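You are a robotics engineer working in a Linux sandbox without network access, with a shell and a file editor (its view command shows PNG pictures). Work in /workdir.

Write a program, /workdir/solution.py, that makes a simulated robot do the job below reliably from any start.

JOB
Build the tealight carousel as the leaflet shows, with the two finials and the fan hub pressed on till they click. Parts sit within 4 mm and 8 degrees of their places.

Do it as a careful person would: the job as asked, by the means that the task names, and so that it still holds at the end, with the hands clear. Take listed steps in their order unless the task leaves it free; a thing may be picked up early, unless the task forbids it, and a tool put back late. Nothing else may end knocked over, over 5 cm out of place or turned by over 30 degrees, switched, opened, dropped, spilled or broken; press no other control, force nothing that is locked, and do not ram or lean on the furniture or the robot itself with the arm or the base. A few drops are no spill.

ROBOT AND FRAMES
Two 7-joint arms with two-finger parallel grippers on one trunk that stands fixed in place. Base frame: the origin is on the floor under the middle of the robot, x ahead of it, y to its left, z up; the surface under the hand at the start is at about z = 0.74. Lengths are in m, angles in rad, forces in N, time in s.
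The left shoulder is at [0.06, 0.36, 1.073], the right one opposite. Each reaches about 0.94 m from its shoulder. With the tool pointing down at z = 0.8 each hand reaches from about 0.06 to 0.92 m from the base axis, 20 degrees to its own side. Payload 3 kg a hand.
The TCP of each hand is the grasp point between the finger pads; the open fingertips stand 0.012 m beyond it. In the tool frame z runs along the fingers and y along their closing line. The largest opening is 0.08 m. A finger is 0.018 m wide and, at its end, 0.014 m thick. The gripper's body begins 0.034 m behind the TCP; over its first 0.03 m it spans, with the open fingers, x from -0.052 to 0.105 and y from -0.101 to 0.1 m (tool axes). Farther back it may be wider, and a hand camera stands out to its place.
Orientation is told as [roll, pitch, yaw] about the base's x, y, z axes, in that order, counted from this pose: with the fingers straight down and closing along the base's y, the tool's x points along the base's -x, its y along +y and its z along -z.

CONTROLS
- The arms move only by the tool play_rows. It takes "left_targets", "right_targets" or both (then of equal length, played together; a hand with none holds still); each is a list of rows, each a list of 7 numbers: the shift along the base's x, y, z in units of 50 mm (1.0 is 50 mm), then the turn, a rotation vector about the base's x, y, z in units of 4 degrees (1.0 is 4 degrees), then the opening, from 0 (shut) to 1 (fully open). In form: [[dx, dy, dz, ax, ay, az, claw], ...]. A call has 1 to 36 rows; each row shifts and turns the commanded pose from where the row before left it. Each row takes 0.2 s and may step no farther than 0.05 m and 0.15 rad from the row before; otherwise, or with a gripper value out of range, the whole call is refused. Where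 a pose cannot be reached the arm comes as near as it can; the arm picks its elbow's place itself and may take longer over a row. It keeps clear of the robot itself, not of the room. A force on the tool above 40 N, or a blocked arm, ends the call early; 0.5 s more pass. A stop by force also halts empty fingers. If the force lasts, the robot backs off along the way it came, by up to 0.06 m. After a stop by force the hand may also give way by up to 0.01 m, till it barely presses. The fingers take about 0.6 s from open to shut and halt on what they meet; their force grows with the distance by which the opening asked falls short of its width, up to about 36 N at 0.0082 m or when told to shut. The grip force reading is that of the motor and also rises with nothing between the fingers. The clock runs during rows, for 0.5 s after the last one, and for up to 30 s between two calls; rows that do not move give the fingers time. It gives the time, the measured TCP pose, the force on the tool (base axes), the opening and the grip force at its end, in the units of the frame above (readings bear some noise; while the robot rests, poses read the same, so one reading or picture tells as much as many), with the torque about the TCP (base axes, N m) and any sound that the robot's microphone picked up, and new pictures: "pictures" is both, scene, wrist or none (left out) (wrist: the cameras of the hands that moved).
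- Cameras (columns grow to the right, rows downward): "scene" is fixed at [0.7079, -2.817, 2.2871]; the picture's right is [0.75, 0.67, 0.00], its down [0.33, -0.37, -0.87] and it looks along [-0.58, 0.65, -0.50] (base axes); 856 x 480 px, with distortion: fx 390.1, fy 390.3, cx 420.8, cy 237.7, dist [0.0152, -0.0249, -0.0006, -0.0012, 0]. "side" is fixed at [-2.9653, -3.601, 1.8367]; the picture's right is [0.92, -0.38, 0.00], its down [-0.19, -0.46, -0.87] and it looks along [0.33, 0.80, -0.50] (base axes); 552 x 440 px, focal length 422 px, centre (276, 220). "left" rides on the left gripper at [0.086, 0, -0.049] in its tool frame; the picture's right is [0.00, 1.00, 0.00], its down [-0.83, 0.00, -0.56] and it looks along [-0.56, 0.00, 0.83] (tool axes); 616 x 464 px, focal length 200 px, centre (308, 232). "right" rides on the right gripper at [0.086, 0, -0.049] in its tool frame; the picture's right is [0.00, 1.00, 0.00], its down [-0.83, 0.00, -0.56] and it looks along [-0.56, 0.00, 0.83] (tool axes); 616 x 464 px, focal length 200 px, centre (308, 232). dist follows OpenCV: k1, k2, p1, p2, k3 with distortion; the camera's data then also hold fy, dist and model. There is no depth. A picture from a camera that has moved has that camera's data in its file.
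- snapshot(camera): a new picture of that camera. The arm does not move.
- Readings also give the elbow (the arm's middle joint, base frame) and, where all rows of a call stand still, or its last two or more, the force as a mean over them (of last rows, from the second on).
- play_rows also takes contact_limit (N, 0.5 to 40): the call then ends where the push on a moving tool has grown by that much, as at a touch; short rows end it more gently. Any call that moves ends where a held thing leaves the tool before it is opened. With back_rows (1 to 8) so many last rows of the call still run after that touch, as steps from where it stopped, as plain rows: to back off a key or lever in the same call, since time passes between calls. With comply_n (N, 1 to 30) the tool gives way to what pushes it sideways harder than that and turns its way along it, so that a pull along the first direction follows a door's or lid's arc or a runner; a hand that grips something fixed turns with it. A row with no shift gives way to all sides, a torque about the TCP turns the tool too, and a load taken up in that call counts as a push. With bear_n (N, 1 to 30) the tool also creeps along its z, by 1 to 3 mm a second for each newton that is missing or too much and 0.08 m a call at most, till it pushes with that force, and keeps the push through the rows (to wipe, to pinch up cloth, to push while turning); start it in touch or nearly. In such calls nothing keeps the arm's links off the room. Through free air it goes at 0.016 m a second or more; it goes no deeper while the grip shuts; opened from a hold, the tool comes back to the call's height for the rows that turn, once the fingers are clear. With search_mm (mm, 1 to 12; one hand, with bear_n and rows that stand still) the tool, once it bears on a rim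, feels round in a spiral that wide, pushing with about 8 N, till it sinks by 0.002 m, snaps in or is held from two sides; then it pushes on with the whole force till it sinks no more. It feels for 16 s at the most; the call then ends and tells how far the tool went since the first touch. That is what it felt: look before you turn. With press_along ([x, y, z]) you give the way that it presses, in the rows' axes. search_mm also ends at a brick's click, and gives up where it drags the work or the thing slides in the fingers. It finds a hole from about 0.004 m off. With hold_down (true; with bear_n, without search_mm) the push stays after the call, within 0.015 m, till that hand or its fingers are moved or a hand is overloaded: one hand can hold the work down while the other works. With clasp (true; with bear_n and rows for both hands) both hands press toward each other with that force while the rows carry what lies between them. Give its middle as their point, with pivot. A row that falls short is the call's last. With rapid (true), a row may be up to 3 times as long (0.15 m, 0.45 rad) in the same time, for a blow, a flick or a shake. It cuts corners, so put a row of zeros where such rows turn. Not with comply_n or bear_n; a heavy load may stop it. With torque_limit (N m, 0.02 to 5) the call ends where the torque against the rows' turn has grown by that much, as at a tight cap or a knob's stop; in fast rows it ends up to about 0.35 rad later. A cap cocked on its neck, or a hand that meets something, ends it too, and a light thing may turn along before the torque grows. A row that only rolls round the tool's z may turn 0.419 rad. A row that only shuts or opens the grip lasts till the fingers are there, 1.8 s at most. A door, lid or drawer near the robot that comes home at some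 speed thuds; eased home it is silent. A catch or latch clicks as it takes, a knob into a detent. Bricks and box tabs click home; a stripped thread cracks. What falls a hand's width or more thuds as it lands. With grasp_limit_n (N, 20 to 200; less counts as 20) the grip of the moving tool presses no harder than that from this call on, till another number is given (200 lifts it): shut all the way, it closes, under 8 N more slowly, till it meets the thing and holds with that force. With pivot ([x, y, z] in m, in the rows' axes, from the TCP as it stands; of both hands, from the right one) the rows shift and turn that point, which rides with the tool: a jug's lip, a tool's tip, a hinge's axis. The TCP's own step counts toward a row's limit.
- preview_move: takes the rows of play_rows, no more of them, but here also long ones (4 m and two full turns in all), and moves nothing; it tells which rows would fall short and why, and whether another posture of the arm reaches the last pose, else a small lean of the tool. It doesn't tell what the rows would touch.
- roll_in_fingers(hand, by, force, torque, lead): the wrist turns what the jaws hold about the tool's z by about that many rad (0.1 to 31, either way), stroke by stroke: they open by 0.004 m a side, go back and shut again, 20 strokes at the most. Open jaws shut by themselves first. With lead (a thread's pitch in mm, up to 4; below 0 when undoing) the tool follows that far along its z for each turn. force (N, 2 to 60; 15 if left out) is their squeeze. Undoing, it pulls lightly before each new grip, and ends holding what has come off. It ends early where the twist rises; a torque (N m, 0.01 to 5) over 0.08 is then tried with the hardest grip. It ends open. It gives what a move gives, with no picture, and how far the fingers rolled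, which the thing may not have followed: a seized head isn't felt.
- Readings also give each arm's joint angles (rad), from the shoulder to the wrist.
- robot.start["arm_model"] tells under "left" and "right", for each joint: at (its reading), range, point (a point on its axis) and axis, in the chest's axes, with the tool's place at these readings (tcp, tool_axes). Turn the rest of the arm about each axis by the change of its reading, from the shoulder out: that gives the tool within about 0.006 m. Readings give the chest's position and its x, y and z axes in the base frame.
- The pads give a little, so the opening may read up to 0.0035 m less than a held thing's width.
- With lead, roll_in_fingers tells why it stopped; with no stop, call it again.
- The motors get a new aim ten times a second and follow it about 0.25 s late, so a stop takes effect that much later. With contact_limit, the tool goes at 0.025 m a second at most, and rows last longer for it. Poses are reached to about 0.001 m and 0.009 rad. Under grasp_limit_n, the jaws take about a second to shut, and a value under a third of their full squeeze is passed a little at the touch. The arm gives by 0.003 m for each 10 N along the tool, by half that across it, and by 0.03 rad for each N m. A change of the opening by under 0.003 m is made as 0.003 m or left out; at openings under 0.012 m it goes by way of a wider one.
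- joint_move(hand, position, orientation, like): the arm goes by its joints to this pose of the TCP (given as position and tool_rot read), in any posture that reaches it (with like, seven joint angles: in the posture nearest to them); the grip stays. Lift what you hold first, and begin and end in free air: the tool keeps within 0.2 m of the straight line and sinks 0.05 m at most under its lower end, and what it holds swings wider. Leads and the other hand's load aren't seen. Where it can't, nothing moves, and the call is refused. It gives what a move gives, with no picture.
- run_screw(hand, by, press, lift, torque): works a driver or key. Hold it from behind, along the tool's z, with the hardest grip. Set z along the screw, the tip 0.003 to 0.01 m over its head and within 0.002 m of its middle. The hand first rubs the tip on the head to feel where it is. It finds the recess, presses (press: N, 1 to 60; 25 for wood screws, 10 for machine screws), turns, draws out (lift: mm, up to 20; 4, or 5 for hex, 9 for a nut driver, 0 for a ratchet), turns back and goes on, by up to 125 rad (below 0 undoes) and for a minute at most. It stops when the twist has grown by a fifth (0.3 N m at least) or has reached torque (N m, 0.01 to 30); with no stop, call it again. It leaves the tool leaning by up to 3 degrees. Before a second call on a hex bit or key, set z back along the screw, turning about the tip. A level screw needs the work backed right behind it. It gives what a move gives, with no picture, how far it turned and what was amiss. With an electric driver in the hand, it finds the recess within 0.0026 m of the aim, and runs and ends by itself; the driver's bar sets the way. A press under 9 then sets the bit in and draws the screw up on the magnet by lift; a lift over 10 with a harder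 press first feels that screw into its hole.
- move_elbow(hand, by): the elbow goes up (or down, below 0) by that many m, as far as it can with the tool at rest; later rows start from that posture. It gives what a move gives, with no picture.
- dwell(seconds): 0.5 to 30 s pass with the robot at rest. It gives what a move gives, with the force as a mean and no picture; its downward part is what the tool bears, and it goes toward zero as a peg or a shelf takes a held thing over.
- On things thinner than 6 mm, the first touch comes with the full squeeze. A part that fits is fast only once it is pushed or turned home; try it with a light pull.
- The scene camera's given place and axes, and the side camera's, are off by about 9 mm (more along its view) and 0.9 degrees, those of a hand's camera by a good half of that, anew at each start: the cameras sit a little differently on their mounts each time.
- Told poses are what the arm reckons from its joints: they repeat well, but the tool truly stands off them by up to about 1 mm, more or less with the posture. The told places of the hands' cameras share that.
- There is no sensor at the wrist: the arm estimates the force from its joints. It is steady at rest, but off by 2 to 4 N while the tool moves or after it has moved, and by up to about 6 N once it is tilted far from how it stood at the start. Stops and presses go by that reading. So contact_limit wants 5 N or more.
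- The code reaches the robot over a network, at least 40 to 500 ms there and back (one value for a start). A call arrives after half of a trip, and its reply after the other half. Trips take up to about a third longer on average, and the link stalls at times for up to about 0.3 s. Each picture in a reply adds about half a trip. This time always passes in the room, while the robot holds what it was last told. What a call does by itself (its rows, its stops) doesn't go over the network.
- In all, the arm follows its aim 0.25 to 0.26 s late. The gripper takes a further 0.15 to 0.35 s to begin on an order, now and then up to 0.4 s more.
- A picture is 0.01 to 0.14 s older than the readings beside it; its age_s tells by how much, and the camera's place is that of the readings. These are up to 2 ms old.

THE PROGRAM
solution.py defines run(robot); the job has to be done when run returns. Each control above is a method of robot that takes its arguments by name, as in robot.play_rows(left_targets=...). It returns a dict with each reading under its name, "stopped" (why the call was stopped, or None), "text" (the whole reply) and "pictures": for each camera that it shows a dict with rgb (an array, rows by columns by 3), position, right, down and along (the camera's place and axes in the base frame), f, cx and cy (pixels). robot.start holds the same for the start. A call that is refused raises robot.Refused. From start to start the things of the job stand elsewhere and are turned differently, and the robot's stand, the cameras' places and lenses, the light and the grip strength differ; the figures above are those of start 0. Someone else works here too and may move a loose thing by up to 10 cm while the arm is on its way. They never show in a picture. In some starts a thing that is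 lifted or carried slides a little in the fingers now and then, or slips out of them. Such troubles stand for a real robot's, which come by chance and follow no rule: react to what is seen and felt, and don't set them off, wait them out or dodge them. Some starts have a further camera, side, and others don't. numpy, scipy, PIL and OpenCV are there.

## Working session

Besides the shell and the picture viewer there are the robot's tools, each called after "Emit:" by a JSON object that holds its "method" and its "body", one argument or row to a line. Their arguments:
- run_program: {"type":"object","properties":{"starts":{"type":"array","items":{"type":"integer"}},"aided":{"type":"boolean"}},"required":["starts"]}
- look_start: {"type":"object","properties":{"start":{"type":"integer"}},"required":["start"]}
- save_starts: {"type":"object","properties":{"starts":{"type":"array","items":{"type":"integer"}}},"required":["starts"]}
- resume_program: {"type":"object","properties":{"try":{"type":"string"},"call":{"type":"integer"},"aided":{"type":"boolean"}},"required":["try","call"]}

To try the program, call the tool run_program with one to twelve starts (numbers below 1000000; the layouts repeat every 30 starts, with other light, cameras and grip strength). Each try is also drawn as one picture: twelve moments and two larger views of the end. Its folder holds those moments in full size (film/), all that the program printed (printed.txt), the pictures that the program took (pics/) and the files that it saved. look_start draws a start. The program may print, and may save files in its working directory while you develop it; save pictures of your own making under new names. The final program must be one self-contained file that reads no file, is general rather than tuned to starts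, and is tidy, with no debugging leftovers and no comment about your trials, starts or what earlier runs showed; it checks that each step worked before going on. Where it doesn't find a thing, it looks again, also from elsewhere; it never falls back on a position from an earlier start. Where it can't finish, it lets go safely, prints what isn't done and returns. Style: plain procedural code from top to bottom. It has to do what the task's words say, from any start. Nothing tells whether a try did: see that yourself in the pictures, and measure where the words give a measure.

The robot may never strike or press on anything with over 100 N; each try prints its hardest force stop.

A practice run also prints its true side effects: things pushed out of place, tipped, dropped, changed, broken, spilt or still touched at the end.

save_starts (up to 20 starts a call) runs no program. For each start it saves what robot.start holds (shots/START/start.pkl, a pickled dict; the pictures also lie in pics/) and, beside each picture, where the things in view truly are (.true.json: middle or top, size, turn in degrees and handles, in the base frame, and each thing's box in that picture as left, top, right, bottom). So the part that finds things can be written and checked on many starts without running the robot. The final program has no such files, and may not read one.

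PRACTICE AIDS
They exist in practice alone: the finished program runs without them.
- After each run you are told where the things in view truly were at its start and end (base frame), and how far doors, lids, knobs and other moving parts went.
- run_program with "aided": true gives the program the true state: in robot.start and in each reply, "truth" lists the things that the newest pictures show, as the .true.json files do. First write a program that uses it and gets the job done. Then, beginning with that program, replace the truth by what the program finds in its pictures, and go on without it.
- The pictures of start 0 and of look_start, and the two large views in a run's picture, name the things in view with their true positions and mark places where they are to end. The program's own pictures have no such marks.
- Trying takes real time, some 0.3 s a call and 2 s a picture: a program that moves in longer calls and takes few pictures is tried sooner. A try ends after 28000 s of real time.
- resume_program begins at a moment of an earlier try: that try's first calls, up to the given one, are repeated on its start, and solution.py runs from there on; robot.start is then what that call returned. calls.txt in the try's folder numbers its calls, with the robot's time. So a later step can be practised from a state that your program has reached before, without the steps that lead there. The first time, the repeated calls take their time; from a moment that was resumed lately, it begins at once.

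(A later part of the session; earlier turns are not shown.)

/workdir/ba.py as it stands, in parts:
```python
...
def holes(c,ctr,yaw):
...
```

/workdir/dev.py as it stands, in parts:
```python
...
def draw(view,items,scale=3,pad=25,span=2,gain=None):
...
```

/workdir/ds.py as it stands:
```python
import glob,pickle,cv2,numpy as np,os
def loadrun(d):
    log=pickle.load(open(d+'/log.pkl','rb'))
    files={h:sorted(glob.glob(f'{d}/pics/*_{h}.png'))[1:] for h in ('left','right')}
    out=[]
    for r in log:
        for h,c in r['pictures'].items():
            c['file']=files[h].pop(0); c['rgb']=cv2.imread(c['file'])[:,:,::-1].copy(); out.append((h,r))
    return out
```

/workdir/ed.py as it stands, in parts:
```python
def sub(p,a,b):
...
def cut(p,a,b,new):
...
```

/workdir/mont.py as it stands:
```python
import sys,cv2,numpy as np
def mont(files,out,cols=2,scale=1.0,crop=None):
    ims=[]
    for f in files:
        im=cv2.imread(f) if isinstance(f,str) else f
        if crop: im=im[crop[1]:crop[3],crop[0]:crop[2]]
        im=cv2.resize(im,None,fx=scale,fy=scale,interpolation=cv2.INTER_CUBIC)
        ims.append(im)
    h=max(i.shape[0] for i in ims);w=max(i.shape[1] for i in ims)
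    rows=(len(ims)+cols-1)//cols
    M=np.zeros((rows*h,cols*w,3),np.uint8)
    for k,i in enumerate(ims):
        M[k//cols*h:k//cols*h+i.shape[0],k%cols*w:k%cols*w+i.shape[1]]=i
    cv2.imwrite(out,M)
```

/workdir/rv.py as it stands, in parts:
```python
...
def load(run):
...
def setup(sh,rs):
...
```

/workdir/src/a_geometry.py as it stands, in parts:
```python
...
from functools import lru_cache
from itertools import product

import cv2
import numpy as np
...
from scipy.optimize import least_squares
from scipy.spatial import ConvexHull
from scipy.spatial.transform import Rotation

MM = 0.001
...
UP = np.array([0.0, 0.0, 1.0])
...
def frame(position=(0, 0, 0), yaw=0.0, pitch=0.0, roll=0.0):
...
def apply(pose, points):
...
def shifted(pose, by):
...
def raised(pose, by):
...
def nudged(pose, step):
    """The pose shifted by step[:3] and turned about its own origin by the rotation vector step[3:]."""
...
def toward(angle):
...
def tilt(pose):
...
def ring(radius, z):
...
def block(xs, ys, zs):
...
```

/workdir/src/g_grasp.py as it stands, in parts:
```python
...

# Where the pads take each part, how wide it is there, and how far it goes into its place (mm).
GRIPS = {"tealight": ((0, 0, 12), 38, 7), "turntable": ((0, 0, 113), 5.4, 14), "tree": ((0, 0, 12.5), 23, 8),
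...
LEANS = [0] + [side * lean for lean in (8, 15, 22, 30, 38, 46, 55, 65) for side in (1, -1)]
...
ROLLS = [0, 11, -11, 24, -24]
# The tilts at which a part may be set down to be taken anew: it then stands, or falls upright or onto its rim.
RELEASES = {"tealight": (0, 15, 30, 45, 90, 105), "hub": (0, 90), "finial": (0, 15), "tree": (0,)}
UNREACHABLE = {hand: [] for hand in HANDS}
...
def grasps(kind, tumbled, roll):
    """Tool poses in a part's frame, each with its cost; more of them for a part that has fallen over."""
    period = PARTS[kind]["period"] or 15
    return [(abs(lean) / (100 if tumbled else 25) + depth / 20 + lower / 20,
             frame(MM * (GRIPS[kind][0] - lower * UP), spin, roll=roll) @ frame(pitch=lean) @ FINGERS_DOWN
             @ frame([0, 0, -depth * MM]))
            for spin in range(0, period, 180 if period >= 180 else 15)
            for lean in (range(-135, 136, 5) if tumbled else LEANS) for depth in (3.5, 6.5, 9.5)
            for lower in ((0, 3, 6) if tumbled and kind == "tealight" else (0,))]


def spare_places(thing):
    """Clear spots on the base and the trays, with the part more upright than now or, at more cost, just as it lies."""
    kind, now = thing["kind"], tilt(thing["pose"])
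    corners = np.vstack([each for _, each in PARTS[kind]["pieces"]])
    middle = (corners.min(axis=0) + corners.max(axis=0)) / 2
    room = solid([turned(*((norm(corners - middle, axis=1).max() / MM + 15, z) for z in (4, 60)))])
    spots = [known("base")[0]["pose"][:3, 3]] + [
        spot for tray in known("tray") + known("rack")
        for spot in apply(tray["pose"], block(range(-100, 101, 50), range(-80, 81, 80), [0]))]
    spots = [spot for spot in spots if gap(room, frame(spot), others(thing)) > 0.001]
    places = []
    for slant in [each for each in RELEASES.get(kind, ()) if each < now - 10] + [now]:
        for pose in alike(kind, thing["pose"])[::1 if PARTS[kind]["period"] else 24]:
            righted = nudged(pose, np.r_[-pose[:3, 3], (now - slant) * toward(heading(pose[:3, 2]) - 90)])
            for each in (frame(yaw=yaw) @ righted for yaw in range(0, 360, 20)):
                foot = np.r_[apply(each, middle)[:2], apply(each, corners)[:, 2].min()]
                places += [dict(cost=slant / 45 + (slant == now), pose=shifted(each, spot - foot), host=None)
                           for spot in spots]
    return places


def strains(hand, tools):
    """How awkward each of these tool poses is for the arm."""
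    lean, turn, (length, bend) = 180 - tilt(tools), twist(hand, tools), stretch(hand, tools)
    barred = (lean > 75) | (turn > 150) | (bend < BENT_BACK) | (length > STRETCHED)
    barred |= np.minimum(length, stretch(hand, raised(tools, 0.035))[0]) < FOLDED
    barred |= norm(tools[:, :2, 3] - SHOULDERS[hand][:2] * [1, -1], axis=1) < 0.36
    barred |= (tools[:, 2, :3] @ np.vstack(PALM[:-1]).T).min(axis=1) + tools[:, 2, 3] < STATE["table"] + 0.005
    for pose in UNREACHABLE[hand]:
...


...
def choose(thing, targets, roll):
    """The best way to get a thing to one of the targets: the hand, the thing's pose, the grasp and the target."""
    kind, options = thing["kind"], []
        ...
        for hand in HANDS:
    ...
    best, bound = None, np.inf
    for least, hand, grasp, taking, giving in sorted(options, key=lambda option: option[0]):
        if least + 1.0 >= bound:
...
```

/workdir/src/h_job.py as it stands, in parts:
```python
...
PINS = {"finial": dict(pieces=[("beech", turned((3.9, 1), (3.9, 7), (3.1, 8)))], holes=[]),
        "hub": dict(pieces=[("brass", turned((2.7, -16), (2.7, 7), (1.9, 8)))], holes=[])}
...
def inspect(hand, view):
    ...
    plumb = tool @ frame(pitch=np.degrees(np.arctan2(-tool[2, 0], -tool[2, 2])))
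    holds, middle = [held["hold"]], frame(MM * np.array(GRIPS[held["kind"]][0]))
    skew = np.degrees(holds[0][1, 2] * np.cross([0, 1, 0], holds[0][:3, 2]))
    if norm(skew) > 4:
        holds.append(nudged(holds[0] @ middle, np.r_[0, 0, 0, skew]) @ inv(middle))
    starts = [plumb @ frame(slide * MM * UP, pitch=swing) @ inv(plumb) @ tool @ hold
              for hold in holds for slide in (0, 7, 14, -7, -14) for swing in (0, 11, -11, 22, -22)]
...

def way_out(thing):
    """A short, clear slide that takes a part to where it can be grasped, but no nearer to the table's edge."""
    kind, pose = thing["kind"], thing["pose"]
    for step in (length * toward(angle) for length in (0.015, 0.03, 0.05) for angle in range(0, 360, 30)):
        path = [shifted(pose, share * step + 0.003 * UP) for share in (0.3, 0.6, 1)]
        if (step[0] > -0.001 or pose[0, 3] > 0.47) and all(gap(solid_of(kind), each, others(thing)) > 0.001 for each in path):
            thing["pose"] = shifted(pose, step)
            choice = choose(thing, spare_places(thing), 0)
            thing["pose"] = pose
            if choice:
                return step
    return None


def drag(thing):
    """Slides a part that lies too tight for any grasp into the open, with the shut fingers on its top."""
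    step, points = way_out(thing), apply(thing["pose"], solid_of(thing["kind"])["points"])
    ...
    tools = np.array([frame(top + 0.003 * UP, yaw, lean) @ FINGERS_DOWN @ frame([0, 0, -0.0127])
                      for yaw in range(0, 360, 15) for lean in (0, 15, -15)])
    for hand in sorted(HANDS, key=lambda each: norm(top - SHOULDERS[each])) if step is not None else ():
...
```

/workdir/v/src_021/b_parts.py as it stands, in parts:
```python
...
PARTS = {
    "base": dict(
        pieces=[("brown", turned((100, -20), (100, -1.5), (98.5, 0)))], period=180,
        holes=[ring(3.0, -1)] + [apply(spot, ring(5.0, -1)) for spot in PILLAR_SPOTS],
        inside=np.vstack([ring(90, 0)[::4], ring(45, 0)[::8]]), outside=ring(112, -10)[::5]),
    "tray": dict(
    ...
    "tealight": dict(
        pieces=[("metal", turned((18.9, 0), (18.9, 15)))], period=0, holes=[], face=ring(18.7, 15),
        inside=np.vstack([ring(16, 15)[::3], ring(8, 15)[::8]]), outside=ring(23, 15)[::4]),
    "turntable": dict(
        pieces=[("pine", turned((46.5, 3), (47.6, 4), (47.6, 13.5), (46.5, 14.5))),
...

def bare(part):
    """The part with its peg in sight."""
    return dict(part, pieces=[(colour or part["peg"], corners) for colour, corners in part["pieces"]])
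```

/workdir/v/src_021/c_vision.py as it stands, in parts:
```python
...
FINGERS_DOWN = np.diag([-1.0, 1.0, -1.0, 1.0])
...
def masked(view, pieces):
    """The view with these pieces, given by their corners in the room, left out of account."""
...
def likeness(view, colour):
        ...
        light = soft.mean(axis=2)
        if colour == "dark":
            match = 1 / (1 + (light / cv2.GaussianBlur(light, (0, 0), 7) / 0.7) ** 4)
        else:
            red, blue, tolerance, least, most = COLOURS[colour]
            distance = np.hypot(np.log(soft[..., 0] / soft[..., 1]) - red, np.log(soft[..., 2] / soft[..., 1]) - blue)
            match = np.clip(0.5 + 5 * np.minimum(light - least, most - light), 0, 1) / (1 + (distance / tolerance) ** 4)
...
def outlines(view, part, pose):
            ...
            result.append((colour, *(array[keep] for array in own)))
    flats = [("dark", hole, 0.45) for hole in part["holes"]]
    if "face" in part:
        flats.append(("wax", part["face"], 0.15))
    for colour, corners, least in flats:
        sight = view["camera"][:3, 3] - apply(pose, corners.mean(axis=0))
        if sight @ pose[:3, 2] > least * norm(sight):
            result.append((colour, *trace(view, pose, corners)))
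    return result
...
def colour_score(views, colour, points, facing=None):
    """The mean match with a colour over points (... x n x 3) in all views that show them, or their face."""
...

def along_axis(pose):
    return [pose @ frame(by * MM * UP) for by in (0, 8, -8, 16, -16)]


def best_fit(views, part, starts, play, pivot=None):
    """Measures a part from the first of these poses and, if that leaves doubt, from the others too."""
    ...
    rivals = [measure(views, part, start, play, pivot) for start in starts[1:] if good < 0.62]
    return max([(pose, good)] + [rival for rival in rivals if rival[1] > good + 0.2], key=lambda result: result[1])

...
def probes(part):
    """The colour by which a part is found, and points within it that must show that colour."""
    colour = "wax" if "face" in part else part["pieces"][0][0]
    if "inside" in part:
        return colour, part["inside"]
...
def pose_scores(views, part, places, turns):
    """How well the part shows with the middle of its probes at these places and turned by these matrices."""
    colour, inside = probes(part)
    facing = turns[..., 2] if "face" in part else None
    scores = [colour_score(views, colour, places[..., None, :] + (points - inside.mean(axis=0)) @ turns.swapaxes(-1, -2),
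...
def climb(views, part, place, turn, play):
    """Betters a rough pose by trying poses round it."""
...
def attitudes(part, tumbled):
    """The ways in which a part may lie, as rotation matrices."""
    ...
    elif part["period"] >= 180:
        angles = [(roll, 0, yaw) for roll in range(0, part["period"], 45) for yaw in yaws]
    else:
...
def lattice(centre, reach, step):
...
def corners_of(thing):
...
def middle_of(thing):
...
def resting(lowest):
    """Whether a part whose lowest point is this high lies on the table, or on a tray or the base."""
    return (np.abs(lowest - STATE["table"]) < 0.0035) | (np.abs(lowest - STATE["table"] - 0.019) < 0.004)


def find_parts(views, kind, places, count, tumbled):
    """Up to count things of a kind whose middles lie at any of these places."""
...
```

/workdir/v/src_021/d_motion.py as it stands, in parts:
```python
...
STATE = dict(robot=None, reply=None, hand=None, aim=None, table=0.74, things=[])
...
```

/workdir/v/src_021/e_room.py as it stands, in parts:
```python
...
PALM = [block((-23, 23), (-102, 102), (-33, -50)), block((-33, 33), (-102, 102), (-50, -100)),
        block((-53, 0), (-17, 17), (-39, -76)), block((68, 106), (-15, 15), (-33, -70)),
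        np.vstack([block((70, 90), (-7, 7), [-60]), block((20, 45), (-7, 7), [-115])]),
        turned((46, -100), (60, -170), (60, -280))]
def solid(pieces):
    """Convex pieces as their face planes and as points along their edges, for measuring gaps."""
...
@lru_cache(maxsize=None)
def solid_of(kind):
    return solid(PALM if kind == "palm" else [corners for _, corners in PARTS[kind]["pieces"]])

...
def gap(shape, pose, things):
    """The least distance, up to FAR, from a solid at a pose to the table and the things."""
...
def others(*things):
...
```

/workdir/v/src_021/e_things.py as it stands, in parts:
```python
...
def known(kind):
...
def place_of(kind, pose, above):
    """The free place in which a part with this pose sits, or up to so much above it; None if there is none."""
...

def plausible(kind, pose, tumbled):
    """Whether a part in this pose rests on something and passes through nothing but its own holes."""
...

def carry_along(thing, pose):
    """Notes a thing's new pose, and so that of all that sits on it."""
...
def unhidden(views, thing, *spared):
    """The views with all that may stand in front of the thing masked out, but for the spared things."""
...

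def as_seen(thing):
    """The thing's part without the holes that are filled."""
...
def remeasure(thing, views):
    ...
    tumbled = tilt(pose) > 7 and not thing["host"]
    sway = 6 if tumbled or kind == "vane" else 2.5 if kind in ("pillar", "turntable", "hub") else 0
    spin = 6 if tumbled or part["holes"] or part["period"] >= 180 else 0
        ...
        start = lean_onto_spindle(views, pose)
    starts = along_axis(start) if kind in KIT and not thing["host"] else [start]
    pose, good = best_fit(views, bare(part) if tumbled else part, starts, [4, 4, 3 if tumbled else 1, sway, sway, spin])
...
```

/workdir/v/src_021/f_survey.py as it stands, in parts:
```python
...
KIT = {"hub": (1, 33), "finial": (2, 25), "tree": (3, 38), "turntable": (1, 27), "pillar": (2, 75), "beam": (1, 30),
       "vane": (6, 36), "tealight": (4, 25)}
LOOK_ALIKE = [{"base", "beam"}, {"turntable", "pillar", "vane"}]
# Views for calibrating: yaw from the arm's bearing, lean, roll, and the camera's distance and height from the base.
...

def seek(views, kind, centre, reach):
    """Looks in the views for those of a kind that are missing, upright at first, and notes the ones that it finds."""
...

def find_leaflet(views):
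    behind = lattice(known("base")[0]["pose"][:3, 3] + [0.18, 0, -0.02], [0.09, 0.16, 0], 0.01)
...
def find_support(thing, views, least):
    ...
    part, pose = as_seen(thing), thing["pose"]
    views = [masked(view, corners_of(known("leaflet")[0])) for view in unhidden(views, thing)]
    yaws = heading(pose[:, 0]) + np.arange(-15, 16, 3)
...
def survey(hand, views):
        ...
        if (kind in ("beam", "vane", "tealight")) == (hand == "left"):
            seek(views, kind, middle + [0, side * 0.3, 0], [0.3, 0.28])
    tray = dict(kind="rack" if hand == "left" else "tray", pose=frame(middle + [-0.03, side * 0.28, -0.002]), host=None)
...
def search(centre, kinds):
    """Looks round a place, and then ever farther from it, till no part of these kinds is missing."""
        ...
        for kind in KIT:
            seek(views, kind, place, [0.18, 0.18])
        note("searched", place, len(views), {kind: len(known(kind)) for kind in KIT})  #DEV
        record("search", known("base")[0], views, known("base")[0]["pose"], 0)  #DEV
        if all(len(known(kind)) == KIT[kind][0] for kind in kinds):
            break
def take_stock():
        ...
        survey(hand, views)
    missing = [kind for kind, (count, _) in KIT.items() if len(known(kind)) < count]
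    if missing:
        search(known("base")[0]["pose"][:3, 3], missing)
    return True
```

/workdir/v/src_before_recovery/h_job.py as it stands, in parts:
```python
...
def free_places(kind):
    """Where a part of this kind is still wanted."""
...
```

```bash
cd /workdir && python3 - <<'E'
from ed import *
sub('b_parts.py','''period=0, holes=[], face=ring(18.7, 15),
''','''period=0, holes=[], face=ring(18.7, 15),
        shows="wax", facing=1, spot=ring(4, 0)[::7],
''')
sub('b_parts.py','''}


def bare(''','''}
# A tealight that lies on its face is as grey as the table and shows only by the edge of its bottom.
UNDERSIDE = dict(PARTS["tealight"], shows="edge", facing=-1, spot=ring(18.9, 0)[::3], inside=ring(18.9, 0)[::2],
                 outside=np.vstack([ring(12, 0), ring(27, 0)])[::4])


def bare(''')
sub('c_vision.py','''        if colour == "dark":
            match = 1 / (1 + (light / cv2.GaussianBlur(light, (0, 0), 7) / 0.7) ** 4)
''','''        if colour == "dark":
            match = 1 / (1 + (light / cv2.GaussianBlur(light, (0, 0), 7) / 0.7) ** 4)
        elif colour == "edge":
            match = 1 - 1 / (1 + (cv2.dilate(np.hypot(*np.gradient(np.log(light))), None) / 0.035) ** 2)
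''')
sub('c_vision.py','''    colour = "wax" if "face" in part else part["pieces"][0][0]
''','''    colour = part.get("shows", part["pieces"][0][0])
''')
sub('c_vision.py','''facing = turns[..., 2] if "face" in part else None''','''facing = part["facing"] * turns[..., 2] if "facing" in part else None''')
sub('c_vision.py','''def along_axis(pose):
    return [pose @ frame(by * MM * UP) for by in (0, 8, -8, 16, -16)]
''','''def along_axis(part, pose):
    axis = toward(0) if part["period"] >= 180 else UP
    return [pose @ frame(by * MM * axis) for by in (0, 8, -8, 16, -16)]
''')
sub('e_things.py','along_axis(start) if','along_axis(PARTS[kind], start) if')
sub('c_vision.py','''[(roll, 0, yaw) for roll in range(0, part["period"], 45) for yaw in yaws]''','''list(product(range(0, part["period"], 45), (0, 30), yaws))''')
sub('c_vision.py','''    """Whether a part whose lowest point is this high lies on the table, or on a tray or the base."""
    return (np.abs(lowest - STATE["table"]) < 0.0035) | (np.abs(lowest - STATE["table"] - 0.019) < 0.004)
''','''    """Whether a part whose lowest point is this high lies on the table, on a tray, or on the base or in its recess."""
    return (np.abs(lowest - STATE["table"]) < 0.0035) | (np.abs(lowest - STATE["table"] - 0.0175) < 0.0055)
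''')
s=open('src/c_vision.py').read(); s=s[:s.index('def find_parts(')].rstrip('\n')+'\n\n\n'; open('src/c_vision.py','w').write(s)
sub('e_room.py','''def solid_of(kind):
    return solid(PALM if kind == "palm" else [corners for _, corners in PARTS[kind]["pieces"]])''','''def solid_of(kind, pegs=True):
    return solid(PALM if kind == "palm" else [corners for colour, corners in PARTS[kind]["pieces"] if colour or pegs])''')
cut('e_things.py','def plausible(','def carry_along','''def plausible(kind, pose):
    """Whether a part in this pose rests on something and passes through nothing but its own holes."""
    middle, tumbled = middle_of(dict(kind=kind, pose=pose)), tilt(pose) > 7
    if any(norm(middle_of(other) - middle) < 0.012 for other in known(kind)):
        return False
    if place_of(kind, pose, 0.025):
        return True
    if kind == "tealight" and not resting(apply(pose, solid_of(kind)["points"])[:, 2].min()):
        return False
    room = gap(solid_of(kind, tumbled), pose, others(*known("leaflet")))
    sunk = 0.008 if kind == "tealight" else 0.005
    return -sunk < room and (room < 0.005 or not tumbled and (room < 0.012 or not known("rack")))


''')
sub('e_things.py','''    sway = 6 if tumbled or kind == "vane" else''','''    sway = 6 if tumbled or kind == "vane" or kind == "beam" and not thing["host"] else''')
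sub('e_things.py','''def as_seen(''','''def without(views, kinds):
    """The views with all known things of these kinds masked out."""
    hidden = [corners for thing in STATE["things"] if thing["kind"] in kinds for corners in corners_of(thing)]
    return [masked(view, hidden) for view in views]


def as_seen(''')
sub('f_survey.py','''LOOK_ALIKE = [{"base", "beam"}, {"turntable", "pillar", "vane"}]''','''PALE_WOOD = {"turntable", "pillar", "vane"}''')
cut('f_survey.py','def seek(','def find_leaflet','''def missing(kind):
    return len(known(kind)) < KIT[kind][0]


def likely_places(views, part, places, turns):
    """Those of the places that show most of the part's colour, and how well it shows there in each of the turns."""
    colour, inside = probes(part)
    if "spot" in part and len(turns) > 1:
        shown = np.max([colour_score([view], colour, places[:, None] + part["spot"]) for view in views], axis=0)
    else:
        shown = colour_score(views, colour, places[:, None])
    places = places[np.argsort(-shown)[:np.clip(np.sum(shown > 0.2), 1, 12000 if len(turns) < 5 else 3000)]]
    scores = np.vstack([pose_scores(views, part, some[:, None], turns)
                        for some in np.array_split(places, len(places) * len(turns) // 8000 + 1)])
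    if "spot" in part:
        heights = (part["pieces"][0][1] - inside.mean(axis=0)) @ turns[:, 2].T
        scores *= resting(places[:, 2:] + heights.min(axis=0))
    return places, scores


def sightings(views, kind, part, places, tumbled):
    """Yields poses at which the views may show a part that is missing, each with its support, the likeliest first."""
    fakes = {"leaflet", kind} | (PALE_WOOD if kind in PALE_WOOD else set())
    backdrop = fakes | {"base"} if kind == "beam" else fakes
    turns, middle = attitudes(part, tumbled), frame(probes(part)[1].mean(axis=0))
    sway = 15 if tumbled else 3 if part["period"] >= 180 else 0
    play = [4, 4, 4, sway, sway, 12 if sway else 0]
    ends = [middle @ frame(roll=roll) @ inv(middle) for roll in ((0, 180) if tumbled and "spot" not in part else [0])]
    places, scores = likely_places(without(views, backdrop), part, places, turns)
    fits = 0
    while missing(kind) and scores.max() > 0.3 and fits < 14:
        place, turn = np.unravel_index(np.argmax(scores), scores.shape)
        scores[norm(places - places[place], axis=1) < 0.01] = 0
        pose, score = climb(without(views, backdrop), part, places[place], turns[turn], play)
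        fits += 1 if score > 0.35 else 0.2
        if score > 0.35:
            pose, good = max((best_fit(without(views, fakes), bare(part) if tumbled else part,
                                       along_axis(part, pose @ end), play) for end in ends), key=itemgetter(1))
            note("  cand", kind, tumbled, ((pose @ middle)[:3, 3] - known("base")[0]["pose"][:3, 3]) / MM, round(tilt(pose)), "score %.2f good %.2f low %.1f" % (score, good, (apply(pose, solid_of(kind)["points"])[:, 2].min() - STATE["table"]) / MM), plausible(kind, pose))  #DEV
            yield pose, good


def admit(kind, pose):
    """Notes a part that has been sighted, if one is missing and it can lie there."""
    if missing(kind) and plausible(kind, pose):
        place = None if kind in PINS else place_of(kind, pose, 0.003)
        STATE["things"].append(dict(kind=kind, pose=pose, host=place and place["host"]))


def seek(views, kind, centre, reach, thorough):
    """Looks in the views for those of a kind that are missing, upright at first, and notes the ones that it finds.

    When thorough, it takes a doubtful sighting only if no better one turns up.
    """
    doubtful = []
    passes = [(PARTS[kind], False), (PARTS[kind], True)] + [(UNDERSIDE, True)] * (kind == "tealight" and thorough)
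    for part, tumbled in passes:
        places = lattice([*centre[:2], STATE["table"] + (25 if tumbled else KIT[kind][1]) * MM], [*reach, 0.02], 0.004)
        if tumbled and any(thing["host"] for thing in known("turntable")):
            aloft = lattice(raised(known("base")[0]["pose"], 0.1)[:3, 3], [0.11, 0.11, 0.07], 0.005)
            places = np.vstack([places, aloft[(np.abs(aloft - centre)[:, :2] < reach).all(axis=1)]])
        for pose, good in sightings(views, kind, part, places, tumbled) if views and missing(kind) else ():
            if good > (0.7 if thorough else 0.5):
                admit(kind, pose)
            elif good > 0.5:
                doubtful.append((pose, good - 0.05 * tumbled))
    for pose, _ in sorted(doubtful, key=itemgetter(1), reverse=True):
        admit(kind, pose)


''')
sub('f_survey.py','[0.3, 0.28])','[0.3, 0.28], False)')
sub('f_survey.py','[0.18, 0.18])','[0.18, 0.18], True)')
sub('f_survey.py','''        if all(len(known(kind)) == KIT[kind][0] for kind in kinds):''','''        if not any(map(missing, kinds)):''')
sub('f_survey.py','''    missing = [kind for kind, (count, _) in KIT.items() if len(known(kind)) < count]
    if missing:
        search(known("base")[0]["pose"][:3, 3], missing)
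''','''    if any(map(missing, KIT)):
        search(known("base")[0]["pose"][:3, 3], KIT)
''')
sub('f_survey.py','''[masked(view, corners_of(known("leaflet")[0])) for view in unhidden(views, thing)]''','''without(unhidden(views, thing), ["leaflet"])''')
sub('f_survey.py','key=lambda result: result[1]','key=itemgetter(1)')
sub('c_vision.py','key=lambda result: result[1]','key=itemgetter(1)')
sub('g_grasp.py','key=lambda option: option[0]','key=itemgetter(0)')
sub('a_geometry.py','from itertools import product\n','from itertools import product\nfrom operator import itemgetter\n')
E
cat > t31.py <<'E'
# redo recorded searches: t31.py RUN:call:kind ...  (the last loose thing of that kind is removed if the search had found it)
from rv import *
import dev,sys,time
V=len(sys.argv)<6
def note(*a):
    if V and 'cand' in a[0]: print('   ',a[1],a[2],a[3].round(),*a[4:])
dev.note=note
ims=[]
for spec in sys.argv[1:]:
    run,call,kind=spec.split(':'); st,rs=load(run)
    sh=min((s for s in st['shots'] if s['tag']=='search' and s['views']),key=lambda s:abs(s['call']-int(call)))
    views,_=setup(sh,rs); centre=np.mean([v['camera'][:3,3] for v in views],0); old=None
    if not missing(kind): old=known(kind)[-1]; STATE['things']=others(old)
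    n=len(STATE['things']); t=time.time()
    seek(views,kind,centre,[0.18,0.18],True)
    new=STATE['things'][n:]
    print(spec,'%.0fs'%(time.time()-t),'old',old and ((middle_of(old)/MM).round(),round(tilt(old['pose']))),'new',[((middle_of(x)/MM).round(),round(tilt(x['pose'])),bool(x['host'])) for x in new],flush=True)
    for x in new:
        for v in views:
            try: ims.append(draw(v,[(bare(PARTS[kind]),x['pose'])],240,15))
            except Exception: ims.append(np.zeros((9,9,3),'u1'))
if ims: mont(ims,'v/r.png',4 if len(ims)<17 else 8)
E
python3 t31.py 025_start126:116:tealight 025_start124:644:hub
```

```text
    tealight True [148.  22.   0.] 156 score 0.58 good 0.70 low -1.0 True
025_start126:116:tealight 6s old None new [(array([663.,  41., 746.]), 156, False)]
    hub False [  10. -363.   -2.] 0 score 0.86 good 0.52 low 8.6 False
    hub False [  10. -363.   -2.] 0 score 0.81 good 0.52 low 8.6 False
    hub False [  10. -363.   -2.] 0 score 0.85 good 0.52 low 8.6 False
    hub False [  10. -363.   -2.] 0 score 0.81 good 0.52 low 8.6 False
    hub False [  10. -363.   -2.] 0 score 0.80 good 0.52 low 8.6 False
    hub False [  10. -363.   -2.] 0 score 0.79 good 0.52 low 8.6 False
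    hub False [  10. -363.   -2.] 0 score 0.82 good 0.52 low 8.6 False
    hub False [  10. -363.   -2.] 0 score 0.76 good 0.52 low 8.6 False
    hub False [  10. -363.   -2.] 0 score 0.75 good 0.52 low 8.6 False
    hub False [  10. -363.   -2.] 0 score 0.79 good 0.52 low 8.6 False
    hub False [  -1. -378.   12.] 0 score 0.74 good 0.13 low 22.3 True
    hub False [  10. -363.   -2.] 0 score 0.78 good 0.52 low 8.6 False
    hub False [  10. -363.   -2.] 0 score 0.78 good 0.52 low 8.6 False
    hub False [  10. -363.   -2.] 0 score 0.73 good 0.52 low 8.6 False
    hub True [  19. -374.    5.] 92 score 0.92 good 0.38 low -3.9 False
    hub True [   4. -357.   10.] 147 score 0.91 good 0.63 low 2.4 False
    hub True [   0. -376.    0.] 84 score 0.90 good 0.35 low -6.4 False
    hub True [  10. -361.   14.] 179 score 0.89 good 0.97 low 18.2 True
025_start124:644:hub 16s old (array([ 658., -383.,  760.]), 0) new [(array([ 658., -381.,  775.]), 179, False)]
```

View /workdir/v/r.png

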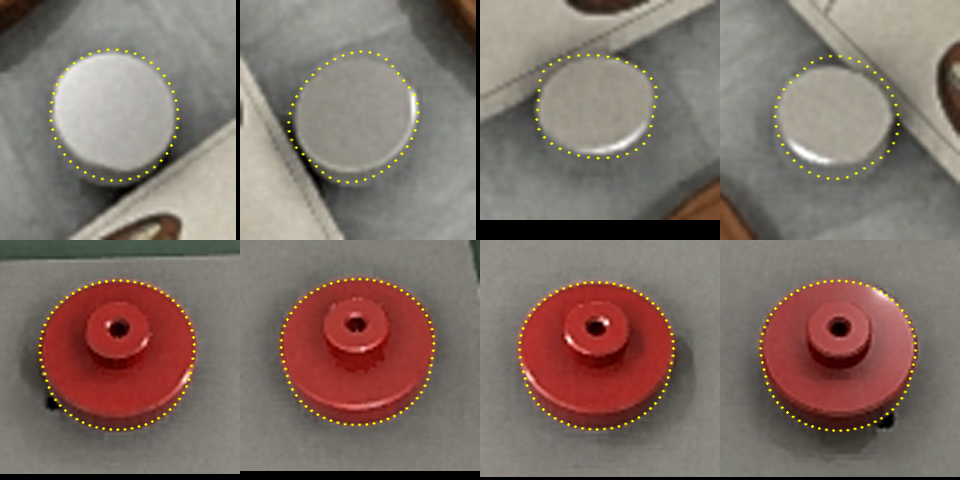

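```bash
cd /workdir && cp v/r.png v/r0.png; grep -h "SAY dropped" runs/025_start*/notes.txt -H | sed 's/runs.//; s/.notes.txt:SAY dropped//' | awk '{print $1":"$5+15":"$2}' > v/drops.txt; wc -l v/drops.txt; (python3 t31.py $(grep beam v/drops.txt) > v/o1.txt; cp v/r.png v/r1.png) ; cat v/o1.txt
```

```text
36 v/drops.txt
025_start121:462:beam 2s old (array([696., 258., 768.]), 0) new [(array([682., 267., 769.]), 4, False)]
025_start123:565:beam 1s old (array([610., 158., 763.]), 0) new [(array([610., 158., 763.]), 3, False)]
025_start124:491:beam 1s old (array([588., 194., 772.]), 0) new [(array([588., 194., 772.]), 0, False)]
025_start125:564:beam 1s old (array([541., 241., 775.]), 150) new [(array([527., 252., 771.]), 4, False)]
025_start127:474:beam 1s old (array([547., 363., 771.]), 0) new [(array([547., 363., 771.]), 0, False)]
025_start128:442:beam 2s old (array([647., 232., 764.]), 0) new [(array([632., 241., 765.]), 1, False)]
025_start129:469:beam 1s old (array([539., 283., 772.]), 0) new [(array([538., 283., 772.]), 0, False)]
025_start130:523:beam 1s old (array([465., 226., 755.]), 0) new [(array([465., 226., 758.]), 13, False)]
025_start131:472:beam 1s old None new [(array([721., 211., 757.]), 8, False)]
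```

```bash
cd /workdir && python3 - <<'E'
from ed import *
sub('b_parts.py','''period=0, holes=[], face=ring(18.7, 15),
        shows="wax", facing=1, spot=ring(4, 0)[::7],
''','''period=0, holes=[],
        faces=[("wax", ring(18.7, 15), 1), ("metal", ring(18.4, 0), -1)], shows="wax", facing=1, spot=ring(4, 0)[::7],
''')
sub('c_vision.py','''    flats = [("dark", hole, 0.45) for hole in part["holes"]]
    if "face" in part:
        flats.append(("wax", part["face"], 0.15))
    for colour, corners, least in flats:
        sight = view["camera"][:3, 3] - apply(pose, corners.mean(axis=0))
        if sight @ pose[:3, 2] > least * norm(sight):
''','''    for colour, corners, side in [("dark", hole, 1) for hole in part["holes"]] + part.get("faces", []):
        sight = view["camera"][:3, 3] - apply(pose, corners.mean(axis=0))
        if side * sight @ pose[:3, 2] > (0.15 if colour == "wax" else 0.45) * norm(sight):
''')
E
python3 t31.py 025_start126:116:tealight 025_start126:534:tealight; cat > t32.py <<'E'
# redo the surveys of recorded runs and compare
from rv import *
import dev,sys,time
dev.note=lambda *a:None
for run in sys.argv[1:]:
    st,rs=load(run); t=time.time(); out=[]
    arms,state=pickle.loads(st['checks'][min(st['checks'])]); ref=state['things']
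    for sh,hand in zip([s for s in st['shots'] if s['tag']=='survey'],('right','left')):
        views,_=setup(sh,rs); kinds=[k for k in KIT if (k in("beam","vane","tealight"))==(hand=='left')]
        had={k:len(known(k)) for k in kinds}
        STATE['things']=[x for x in STATE['things'] if x['kind'] not in kinds and x['kind']!=('rack' if hand=='left' else 'tray')]
        side=1 if hand=='left' else -1
        for k in kinds:
            seek(views,k,known('base')[0]['pose'][:3,3]+[0,side*.3,0],[.3,.28],False)
            if len(known(k))!=KIT[k][0] or had[k]!=KIT[k][0]: out.append('%s now %d had %d'%(k,len(known(k)),had[k]))
            for x in known(k):
                r=min((y for y in ref if y['kind']==k),key=lambda y:norm(middle_of(y)-middle_of(x)))
                d=norm(middle_of(r)-middle_of(x))/MM; a=tilt(inv(r['pose'])@x['pose'])
                if d>2.5 or a>5: out.append('%s off %.0fmm %.0fdeg'%(k,d,a))
    print(run,'%.0fs'%(time.time()-t),out,flush=True)
E
(python3 t32.py $(cd runs; ls -d 025_*) > v/o1.txt &  python3 t32.py $(cd runs; ls -d 020_*) > v/o2.txt; wait); cat v/o1.txt v/o2.txt
```

```text
    tealight True [145.  24.  -5.] 178 score 0.58 good 0.88 low -0.7 True
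025_start126:116:tealight 7s old None new [(array([664.,  38., 739.]), 178, False)]
    tealight True [129.  30.  10.] 89 score 0.40 good 0.48 low 11.5 False
    tealight True [141.  25. -15.] 147 score 0.38 good 0.56 low -5.3 False
    tealight True [144.  25.  -5.] 176 score 0.57 good 0.84 low -1.4 True
025_start126:534:tealight 7s old None new [(array([665.,  38., 740.]), 176, False)]
025_start120 13s []
025_start121 17s []
025_start122 11s []
025_start123 18s []
025_start124 15s []
025_start125 15s []
025_start126 54s ['vane now 5 had 6']
025_start127 16s []
025_start128 10s []
025_start129 17s []
025_start130 15s []
025_start131 19s []
020_start108 19s []
020_start112 17s []
020_start84 17s []
020_start85 15s ['tealight off 3mm 11deg']
020_start86 15s []
020_start87 15s []
020_start88 16s ['tealight off 7mm 54deg']
020_start89 16s []
020_start90 9s []
020_start91 14s []
020_start94 15s []
020_start99 20s []
```

```bash
cd /workdir && cat > t33.py <<'E'
from rv import *
import dev,sys,time
def note(*a):
    if 'cand' in a[0]: print('   ',a[1],a[2],a[3].round(),*a[4:])
dev.note=note
run,k=sys.argv[1:3]; st,rs=load(run); hand='left' if k in("beam","vane","tealight") else 'right'
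sh=[s for s in st['shots'] if s['tag']=='survey'][hand=='left']
views,_=setup(sh,rs); b=known('base')[0]['pose'][:3,3]
print([(((middle_of(x)-b)/MM).round().tolist(),round(tilt(x['pose']))) for x in known(k)])
order=list(KIT)
STATE['things']=[x for x in STATE['things'] if x['kind'] not in [o for o in order[order.index(k):] if (o in("beam","vane","tealight"))==(hand=='left')]+['rack' if hand=='left' else 'tray']]
seek(views,k,b+[0,.3 if hand=='left' else -.3,0],[.3,.28],False)
E
python3 t33.py 025_start126 vane | head -24; python3 t33.py 020_start88 tealight; python3 t33.py 020_start85 tealight; grep "locate tealight 2" runs/020_start88/notes.txt | head
```

```text
[([-48.0, 332.0, 18.0], 3), ([96.0, 329.0, 19.0], 3), ([48.0, 330.0, 19.0], 3), ([-0.0, 331.0, 19.0], 3), ([-96.0, 333.0, 19.0], 3), ([-144.0, 334.0, 19.0], 4)]
    vane False [-48. 332.  18.] 3 score 0.92 good 0.87 low 24.0 True
    vane False [ 96. 329.  19.] 3 score 0.91 good 0.99 low 24.9 True
    vane False [ 48. 330.  19.] 3 score 0.91 good 0.98 low 24.8 True
    vane False [ -0. 331.  19.] 3 score 0.90 good 0.97 low 25.2 True
    vane False [-96. 333.  19.] 3 score 0.90 good 0.79 low 25.1 True
    vane False [-46. 333.  13.] 1 score 0.37 good 0.09 low 16.1 False
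    vane False [ 52. 333.  18.] 1 score 0.44 good 0.05 low 22.2 False
    vane False [-117.  337.   27.] 6 score 0.58 good 0.20 low 33.5 True
    vane False [  0. 326.  22.] 1 score 0.36 good 0.04 low 26.4 False
    vane False [-49. 330.  11.] 1 score 0.36 good 0.06 low 14.5 False
    vane False [-93. 322.  25.] 2 score 0.39 good 0.06 low 27.5 True
    vane True [-146.  334.   19.] 63 score 0.81 good 0.41 low 15.2 False
    vane True [-127.  341.   28.] 177 score 0.74 good 0.26 low 37.6 True
    vane True [-151.  333.   14.] 62 score 0.77 good 0.45 low 7.8 False
    vane True [-137.  339.   21.] 109 score 0.73 good 0.33 low 5.6 False
    vane True [-145.  334.   19.] 117 score 0.78 good 0.41 low 16.8 False
    vane True [-144.  334.   19.] 176 score 0.77 good 0.74 low 28.5 False
    vane True [-136.  338.   11.] 12 score 0.70 good 0.23 low 13.5 True
    vane True [-117.  353.   18.] 21 score 0.71 good 0.22 low 14.6 True
    vane True [-120.  337.   24.] 174 score 0.69 good 0.21 low 33.2 True
    vane True [-126.  339.   19.] 22 score 0.76 good 0.24 low 23.0 True
    vane True [-149.  349.   24.] 163 score 0.62 good 0.20 low 33.5 True
    vane True [-150.  331.    7.] 111 score 0.73 good 0.31 low -3.6 True
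[([146.0, 298.0, -5.0], 0), ([-80.0, 185.0, 14.0], 0), ([-23.0, 147.0, 4.0], 51), ([-152.0, 137.0, 3.0], 54)]
    tealight False [146. 298.  -5.] 0 score 0.94 good 0.71 low 0.3 True
    tealight False [-80. 185.  14.] 0 score 0.77 good 0.89 low 18.7 True
    tealight False [-22. 149.   8.] 0 score 0.56 good 0.44 low 13.0 True
    tealight False [-23. 151.   6.] 0 score 0.57 good 0.43 low 10.6 False
    tealight False [-152.  143.    8.] 0 score 0.43 good 0.51 low 12.7 True
    tealight False [-23. 151.   6.] 0 score 0.57 good 0.42 low 10.8 False
    tealight True [-23. 147.   4.] 51 score 0.85 good 0.90 low 0.3 True
[([130.0, 176.0, 14.0], 0), ([35.0, 189.0, 14.0], 0), ([-79.0, 171.0, 14.0], 0), ([-169.0, 197.0, 4.0], 48)]
    tealight False [130. 176.  14.] 0 score 0.74 good 0.88 low 18.8 True
    tealight False [ 35. 189.  14.] 0 score 0.66 good 0.80 low 18.5 True
    tealight False [-79. 171.  14.] 0 score 0.65 good 0.83 low 19.0 True
    tealight True [-167.  198.    1.] 56 score 0.68 good 0.60 low -2.4 True
locate tealight 2 0.71 [0.0, 0.1, 1.2, 0.0, 0.0, 0.0] [0.6877, 0.448, 0.7411] tilt 0.0
locate tealight 2 0.83 [0.2, 1.1, -0.2, 0.0, 0.0, 0.0] [0.4616, 0.3365, 0.7582] tilt 0.0
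locate tealight 2 0.94 [-0.1, 0.5, 0.0, -0.1, -0.4, 1.9] [0.389, 0.3, 0.7547] tilt 54.3
locate tealight 2 0.92 [0.8, 1.4, 0.3, 2.7, -1.3, 0.3] [0.5191, 0.3108, 0.7549] tilt 54.0
locate tealight 2 0.78 [-0.2, 0.4, 0.1, 0.0, 0.0, -0.0] [0.3878, -0.1845, 0.7593] tilt 0.0
```

```bash
cd /workdir && python3 - <<'E'
from ed import *
sub('f_survey.py','def seek(views, kind, centre, reach, thorough):','def seek(views, kind, centre, reach):')
sub('f_survey.py','''    When thorough, it takes a doubtful''','''    It takes a doubtful''')
sub('f_survey.py','''(kind == "tealight" and thorough)''','''(kind == "tealight")''')
sub('f_survey.py','good > (0.7 if thorough else 0.5)','good > 0.68')
sub('f_survey.py','[0.3, 0.28], False)','[0.3, 0.28])')
sub('f_survey.py','[0.18, 0.18], True)','[0.18, 0.18])')
sub('f_survey.py','''    turns, middle = attitudes(part, tumbled), frame(probes(part)[1].mean(axis=0))
''','''    turns, inside = attitudes(part, tumbled), probes(part)[1]
    middle = frame(inside.mean(axis=0))
''')
sub('f_survey.py','''            yield pose, good
''','''            yield pose, good
            scores[cdist(places, apply(pose, inside)).min(axis=1) < (0.014 if good > SURE else 0)] = 0
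''')
sub('f_survey.py','good > 0.68','good > SURE')
sub('f_survey.py','''PALE_WOOD = {"turntable", "pillar", "vane"}
''','''PALE_WOOD = {"turntable", "pillar", "vane"}
# The support above which a sighting leaves no doubt.
SURE = 0.68
''')
sub('a_geometry.py','from scipy.spatial import ConvexHull\n','from scipy.spatial import ConvexHull\nfrom scipy.spatial.distance import cdist\n')
E
sed -i 's/,\[.3,.28\],False)/,[.3,.28])/' t32.py t33.py; sed -i 's/,\[0.18,0.18\],True)/,[0.18,0.18])/' t31.py
(python3 t32.py $(cd runs; ls -d 025_*) > v/o1.txt &  python3 t32.py $(cd runs; ls -d 020_*) > v/o2.txt; wait); cat v/o1.txt v/o2.txt
```

```text
025_start120 12s []
025_start121 16s []
025_start122 11s []
025_start123 20s []
025_start124 17s []
025_start125 30s []
025_start126 18s []
025_start127 17s []
025_start128 10s []
025_start129 39s []
025_start130 18s []
025_start131 22s []
020_start108 17s []
020_start112 16s []
020_start84 17s []
020_start85 46s []
020_start86 14s []
020_start87 14s []
020_start88 17s []
020_start89 17s []
020_start90 10s []
020_start91 17s []
020_start94 18s []
020_start99 20s []
```

```bash
cd /workdir && python3 - <<'E'
from ed import *
cut('g_grasp.py','# Where the pads take','LEANS =','''# Where the pads may take each part, best at the first point, how wide it is there and how far it goes into its place (mm).
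GRIPS = {
    "tealight": (block([0], [0], (12, 9, 6, 3)), 38, 7), "turntable": (block([0], [0], (113, 85, 60)), 5.4, 14),
    "tree": (block([0], [0], [12.5]), 23, 8), "pillar": (block([0], [0], (86, 50)), 17.5, 14),
    "beam": (block((0, 35, -35, 65, -65), [0], [7]), 24, 37), "finial": (block([0], [0], [5.5]), 15, 8),
    "hub": (block([0], [0], [18]), 58, 8), "vane": (block([14], [0], [5.5]), 10, 10),
}
''')
sub('g_grasp.py','"hub": (0, 90)','"hub": (0, 30, 60, 86, 98)')
cut('g_grasp.py','''    period = PARTS[kind]["period"] or 15
    return [(abs''','def spare_places','''    period, points = PARTS[kind]["period"] or 15, GRIPS[kind][0]
    spins = range(0, period, 180 if period >= 180 else 15)
    leans = range(-180, 180, 5) if tumbled else LEANS
    return [(abs(lean) / (100 if tumbled else 25) + (depth * MM + norm(point - points[0])) / 0.02,
             frame(point, spin, roll=roll) @ frame(pitch=lean) @ FINGERS_DOWN @ frame([0, 0, -depth * MM]))
            for point, spin, lean, depth in product(points, spins, leans, (3.5, 6.5, 9.5))]


''')
sub('g_grasp.py','(turn > 150)','(turn > 157)')
sub('h_job.py','''    holds, middle = [held["hold"]], frame(MM * np.array(GRIPS[held["kind"]][0]))
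    skew = np.degrees(holds[0][1, 2] * np.cross([0, 1, 0], holds[0][:3, 2]))
    if norm(skew) > 4:
        holds.append(nudged(holds[0] @ middle, np.r_[0, 0, 0, skew]) @ inv(middle))
''','''    skew = np.degrees(held["hold"][1, 2] * np.cross([0, 1, 0], held["hold"][:3, 2]))
    holds = [held["hold"]] + [nudged(np.eye(4), np.r_[0, 0, 0, skew]) @ held["hold"]] * int(norm(skew) > 4)
''')
cut('h_job.py','def way_out(','def drag(','''def way_out(thing):
    """A short, clear slide of a part, no nearer to the table's edge; if possible to where it can be grasped."""
    kind, pose = thing["kind"], thing["pose"]
    steps = [length * toward(angle) for length in (0.02, 0.045) for angle in np.random.permutation(12) * 30]
    steps = [step for step in steps if (step[0] > -0.001 or pose[0, 3] > 0.47) and all(
        gap(solid_of(kind), shifted(pose, share * step + 0.003 * UP), others(thing)) > 0.001 for share in (0.3, 0.6, 1))]
    for step in steps:
        thing["pose"] = shifted(pose, step)
        choice = choose(thing, free_places(kind) + spare_places(thing), 0)
        thing["pose"] = pose
        if choice:
            return step
    return steps[0] if steps else None


''')
sub('h_job.py','for lean in (0, 15, -15)])','for lean in (0, 15, -15, 28, -28, 40, -40)])')
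sub('h_job.py','"""Slides a part that lies too tight for any grasp into the open, with the shut fingers on its top."""','"""Slides or tips a part that no grasp will take, with the shut fingers on its top."""')
E
cat > t34.py <<'E'
# replan after recorded searches: t34.py RUN:call:kind
from rv import *
import dev,sys,time
def note(*a):
    if 'choose' in a[0]: print('   ',*[x.round(2).tolist() if isinstance(x,np.ndarray) else x for x in a[1:]])
dev.note=note
for spec in sys.argv[1:]:
    run,call,kind=spec.split(':'); st,rs=load(run)
    sh=min((s for s in st['shots'] if s['tag']=='search' and s['views']),key=lambda s:abs(s['call']-int(call)))
    views,_=setup(sh,rs); centre=np.mean([v['camera'][:3,3] for v in views],0)
    if not missing(kind): STATE['things']=others(known(kind)[-1])
    seek(views,kind,centre,[0.18,0.18]); th=known(kind)[-1]; t=time.time()
    print(spec,(middle_of(th)/MM).round(),round(tilt(th['pose'])))
    for roll,direct in product(ROLLS,(True,False)):
        tg=free_places(kind) if direct else spare_places(th)
        c=tg and choose(th,tg,roll)
        if c: print('   direct',direct,'grasp at',(c[2][:3,3]/MM).round()); break
    print('   %.0fs'%(time.time()-t),flush=True)
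E
python3 t34.py 025_start{121:462,125:564,130:523,131:472,123:565}:beam > v/o1.txt & python3 t34.py 025_start126:116:tealight 025_start124:{610,644}:hub 025_start122:263:turntable > v/o2.txt; wait; cat v/o1.txt v/o2.txt
```

```text
025_start121:462:beam [682. 267. 769.] 4
    beam roll 0 3.66 left [0.66, 0.29, 0.77, -38.18, -3.59, 0.27] [0.69, 0.19, 0.86, -88.94, 0.0, 0.0] tilt 0
   direct True grasp at [-35.   0.  10.]
   1s
025_start125:564:beam [527. 252. 771.] 4
    beam roll 0 4.91 right [0.5, 0.27, 0.77, 139.74, 4.34, 0.62] [0.52, 0.18, 0.86, 95.37, 0.0, 0.0] tilt 0
   direct True grasp at [35.  0. 10.]
   1s
025_start130:523:beam [465. 226. 758.] 13
    beam roll 0 6.24 right [0.4, 0.24, 0.77, -23.77, -19.23, 12.56] [0.44, 0.04, 0.87, 99.24, -25.0, 0.0] tilt 0
   direct True grasp at [-68.   0.  13.]
   3s
025_start131:472:beam [721. 211. 757.] 8
    beam roll 0 4.77 left [0.68, 0.26, 0.77, -46.08, 6.14, 5.25] [0.67, 0.15, 0.87, -92.27, 0.0, 0.0] tilt 0
   direct True grasp at [-65.   0.  14.]
   0s
025_start123:565:beam [610. 158. 763.] 3
    beam roll 0 3.0 left [0.58, 0.17, 0.77, -23.9, -0.04, 3.17] [0.62, 0.03, 0.87, -86.14, 0.0, 0.0] tilt 0
   direct True grasp at [-35.   0.  16.]
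   1s
025_start126:116:tealight [664.  38. 739.] 178
    tealight roll 0 inf
    tealight roll 0 7.83 right [0.66, 0.04, 0.76, 16.74, -10.89, -1.57] [0.44, -0.16, 0.78, 96.46, 65.0, -0.0] tilt 105
   direct False grasp at [ 2.  0. -6.]
   8s
025_start124:610:hub [540. -63. 769.] 146
    hub roll 0 inf
    hub roll 0 5.29 right [0.55, -0.06, 0.77, 18.43, 11.48, 1.1] [0.49, 0.16, 0.79, 98.11, -36.97, 2.41] tilt 98
   direct False grasp at [-2. -1. 16.]
   6s
025_start124:644:hub [ 658. -381.  775.] 179
    hub roll 0 inf
    hub roll 0 6.28 right [0.65, -0.38, 0.78, 60.76, -20.78, 0.08] [0.5, -0.22, 0.79, 75.62, 61.52, -11.01] tilt 98
   direct False grasp at [2. 2. 9.]
   3s
025_start122:263:turntable [653. -14. 784.] 79
    turntable roll 0 inf
    turntable roll 0 inf
    turntable roll 11 inf
    turntable roll 11 inf
    turntable roll -11 inf
    turntable roll -11 8.96 right [0.69, -0.04, 0.81, -26.78, -19.54, 17.4] [0.59, -0.34, 0.82, 53.22, -19.54, 17.4] tilt 79
   direct False grasp at [-8. -5. 59.]
   18s
```

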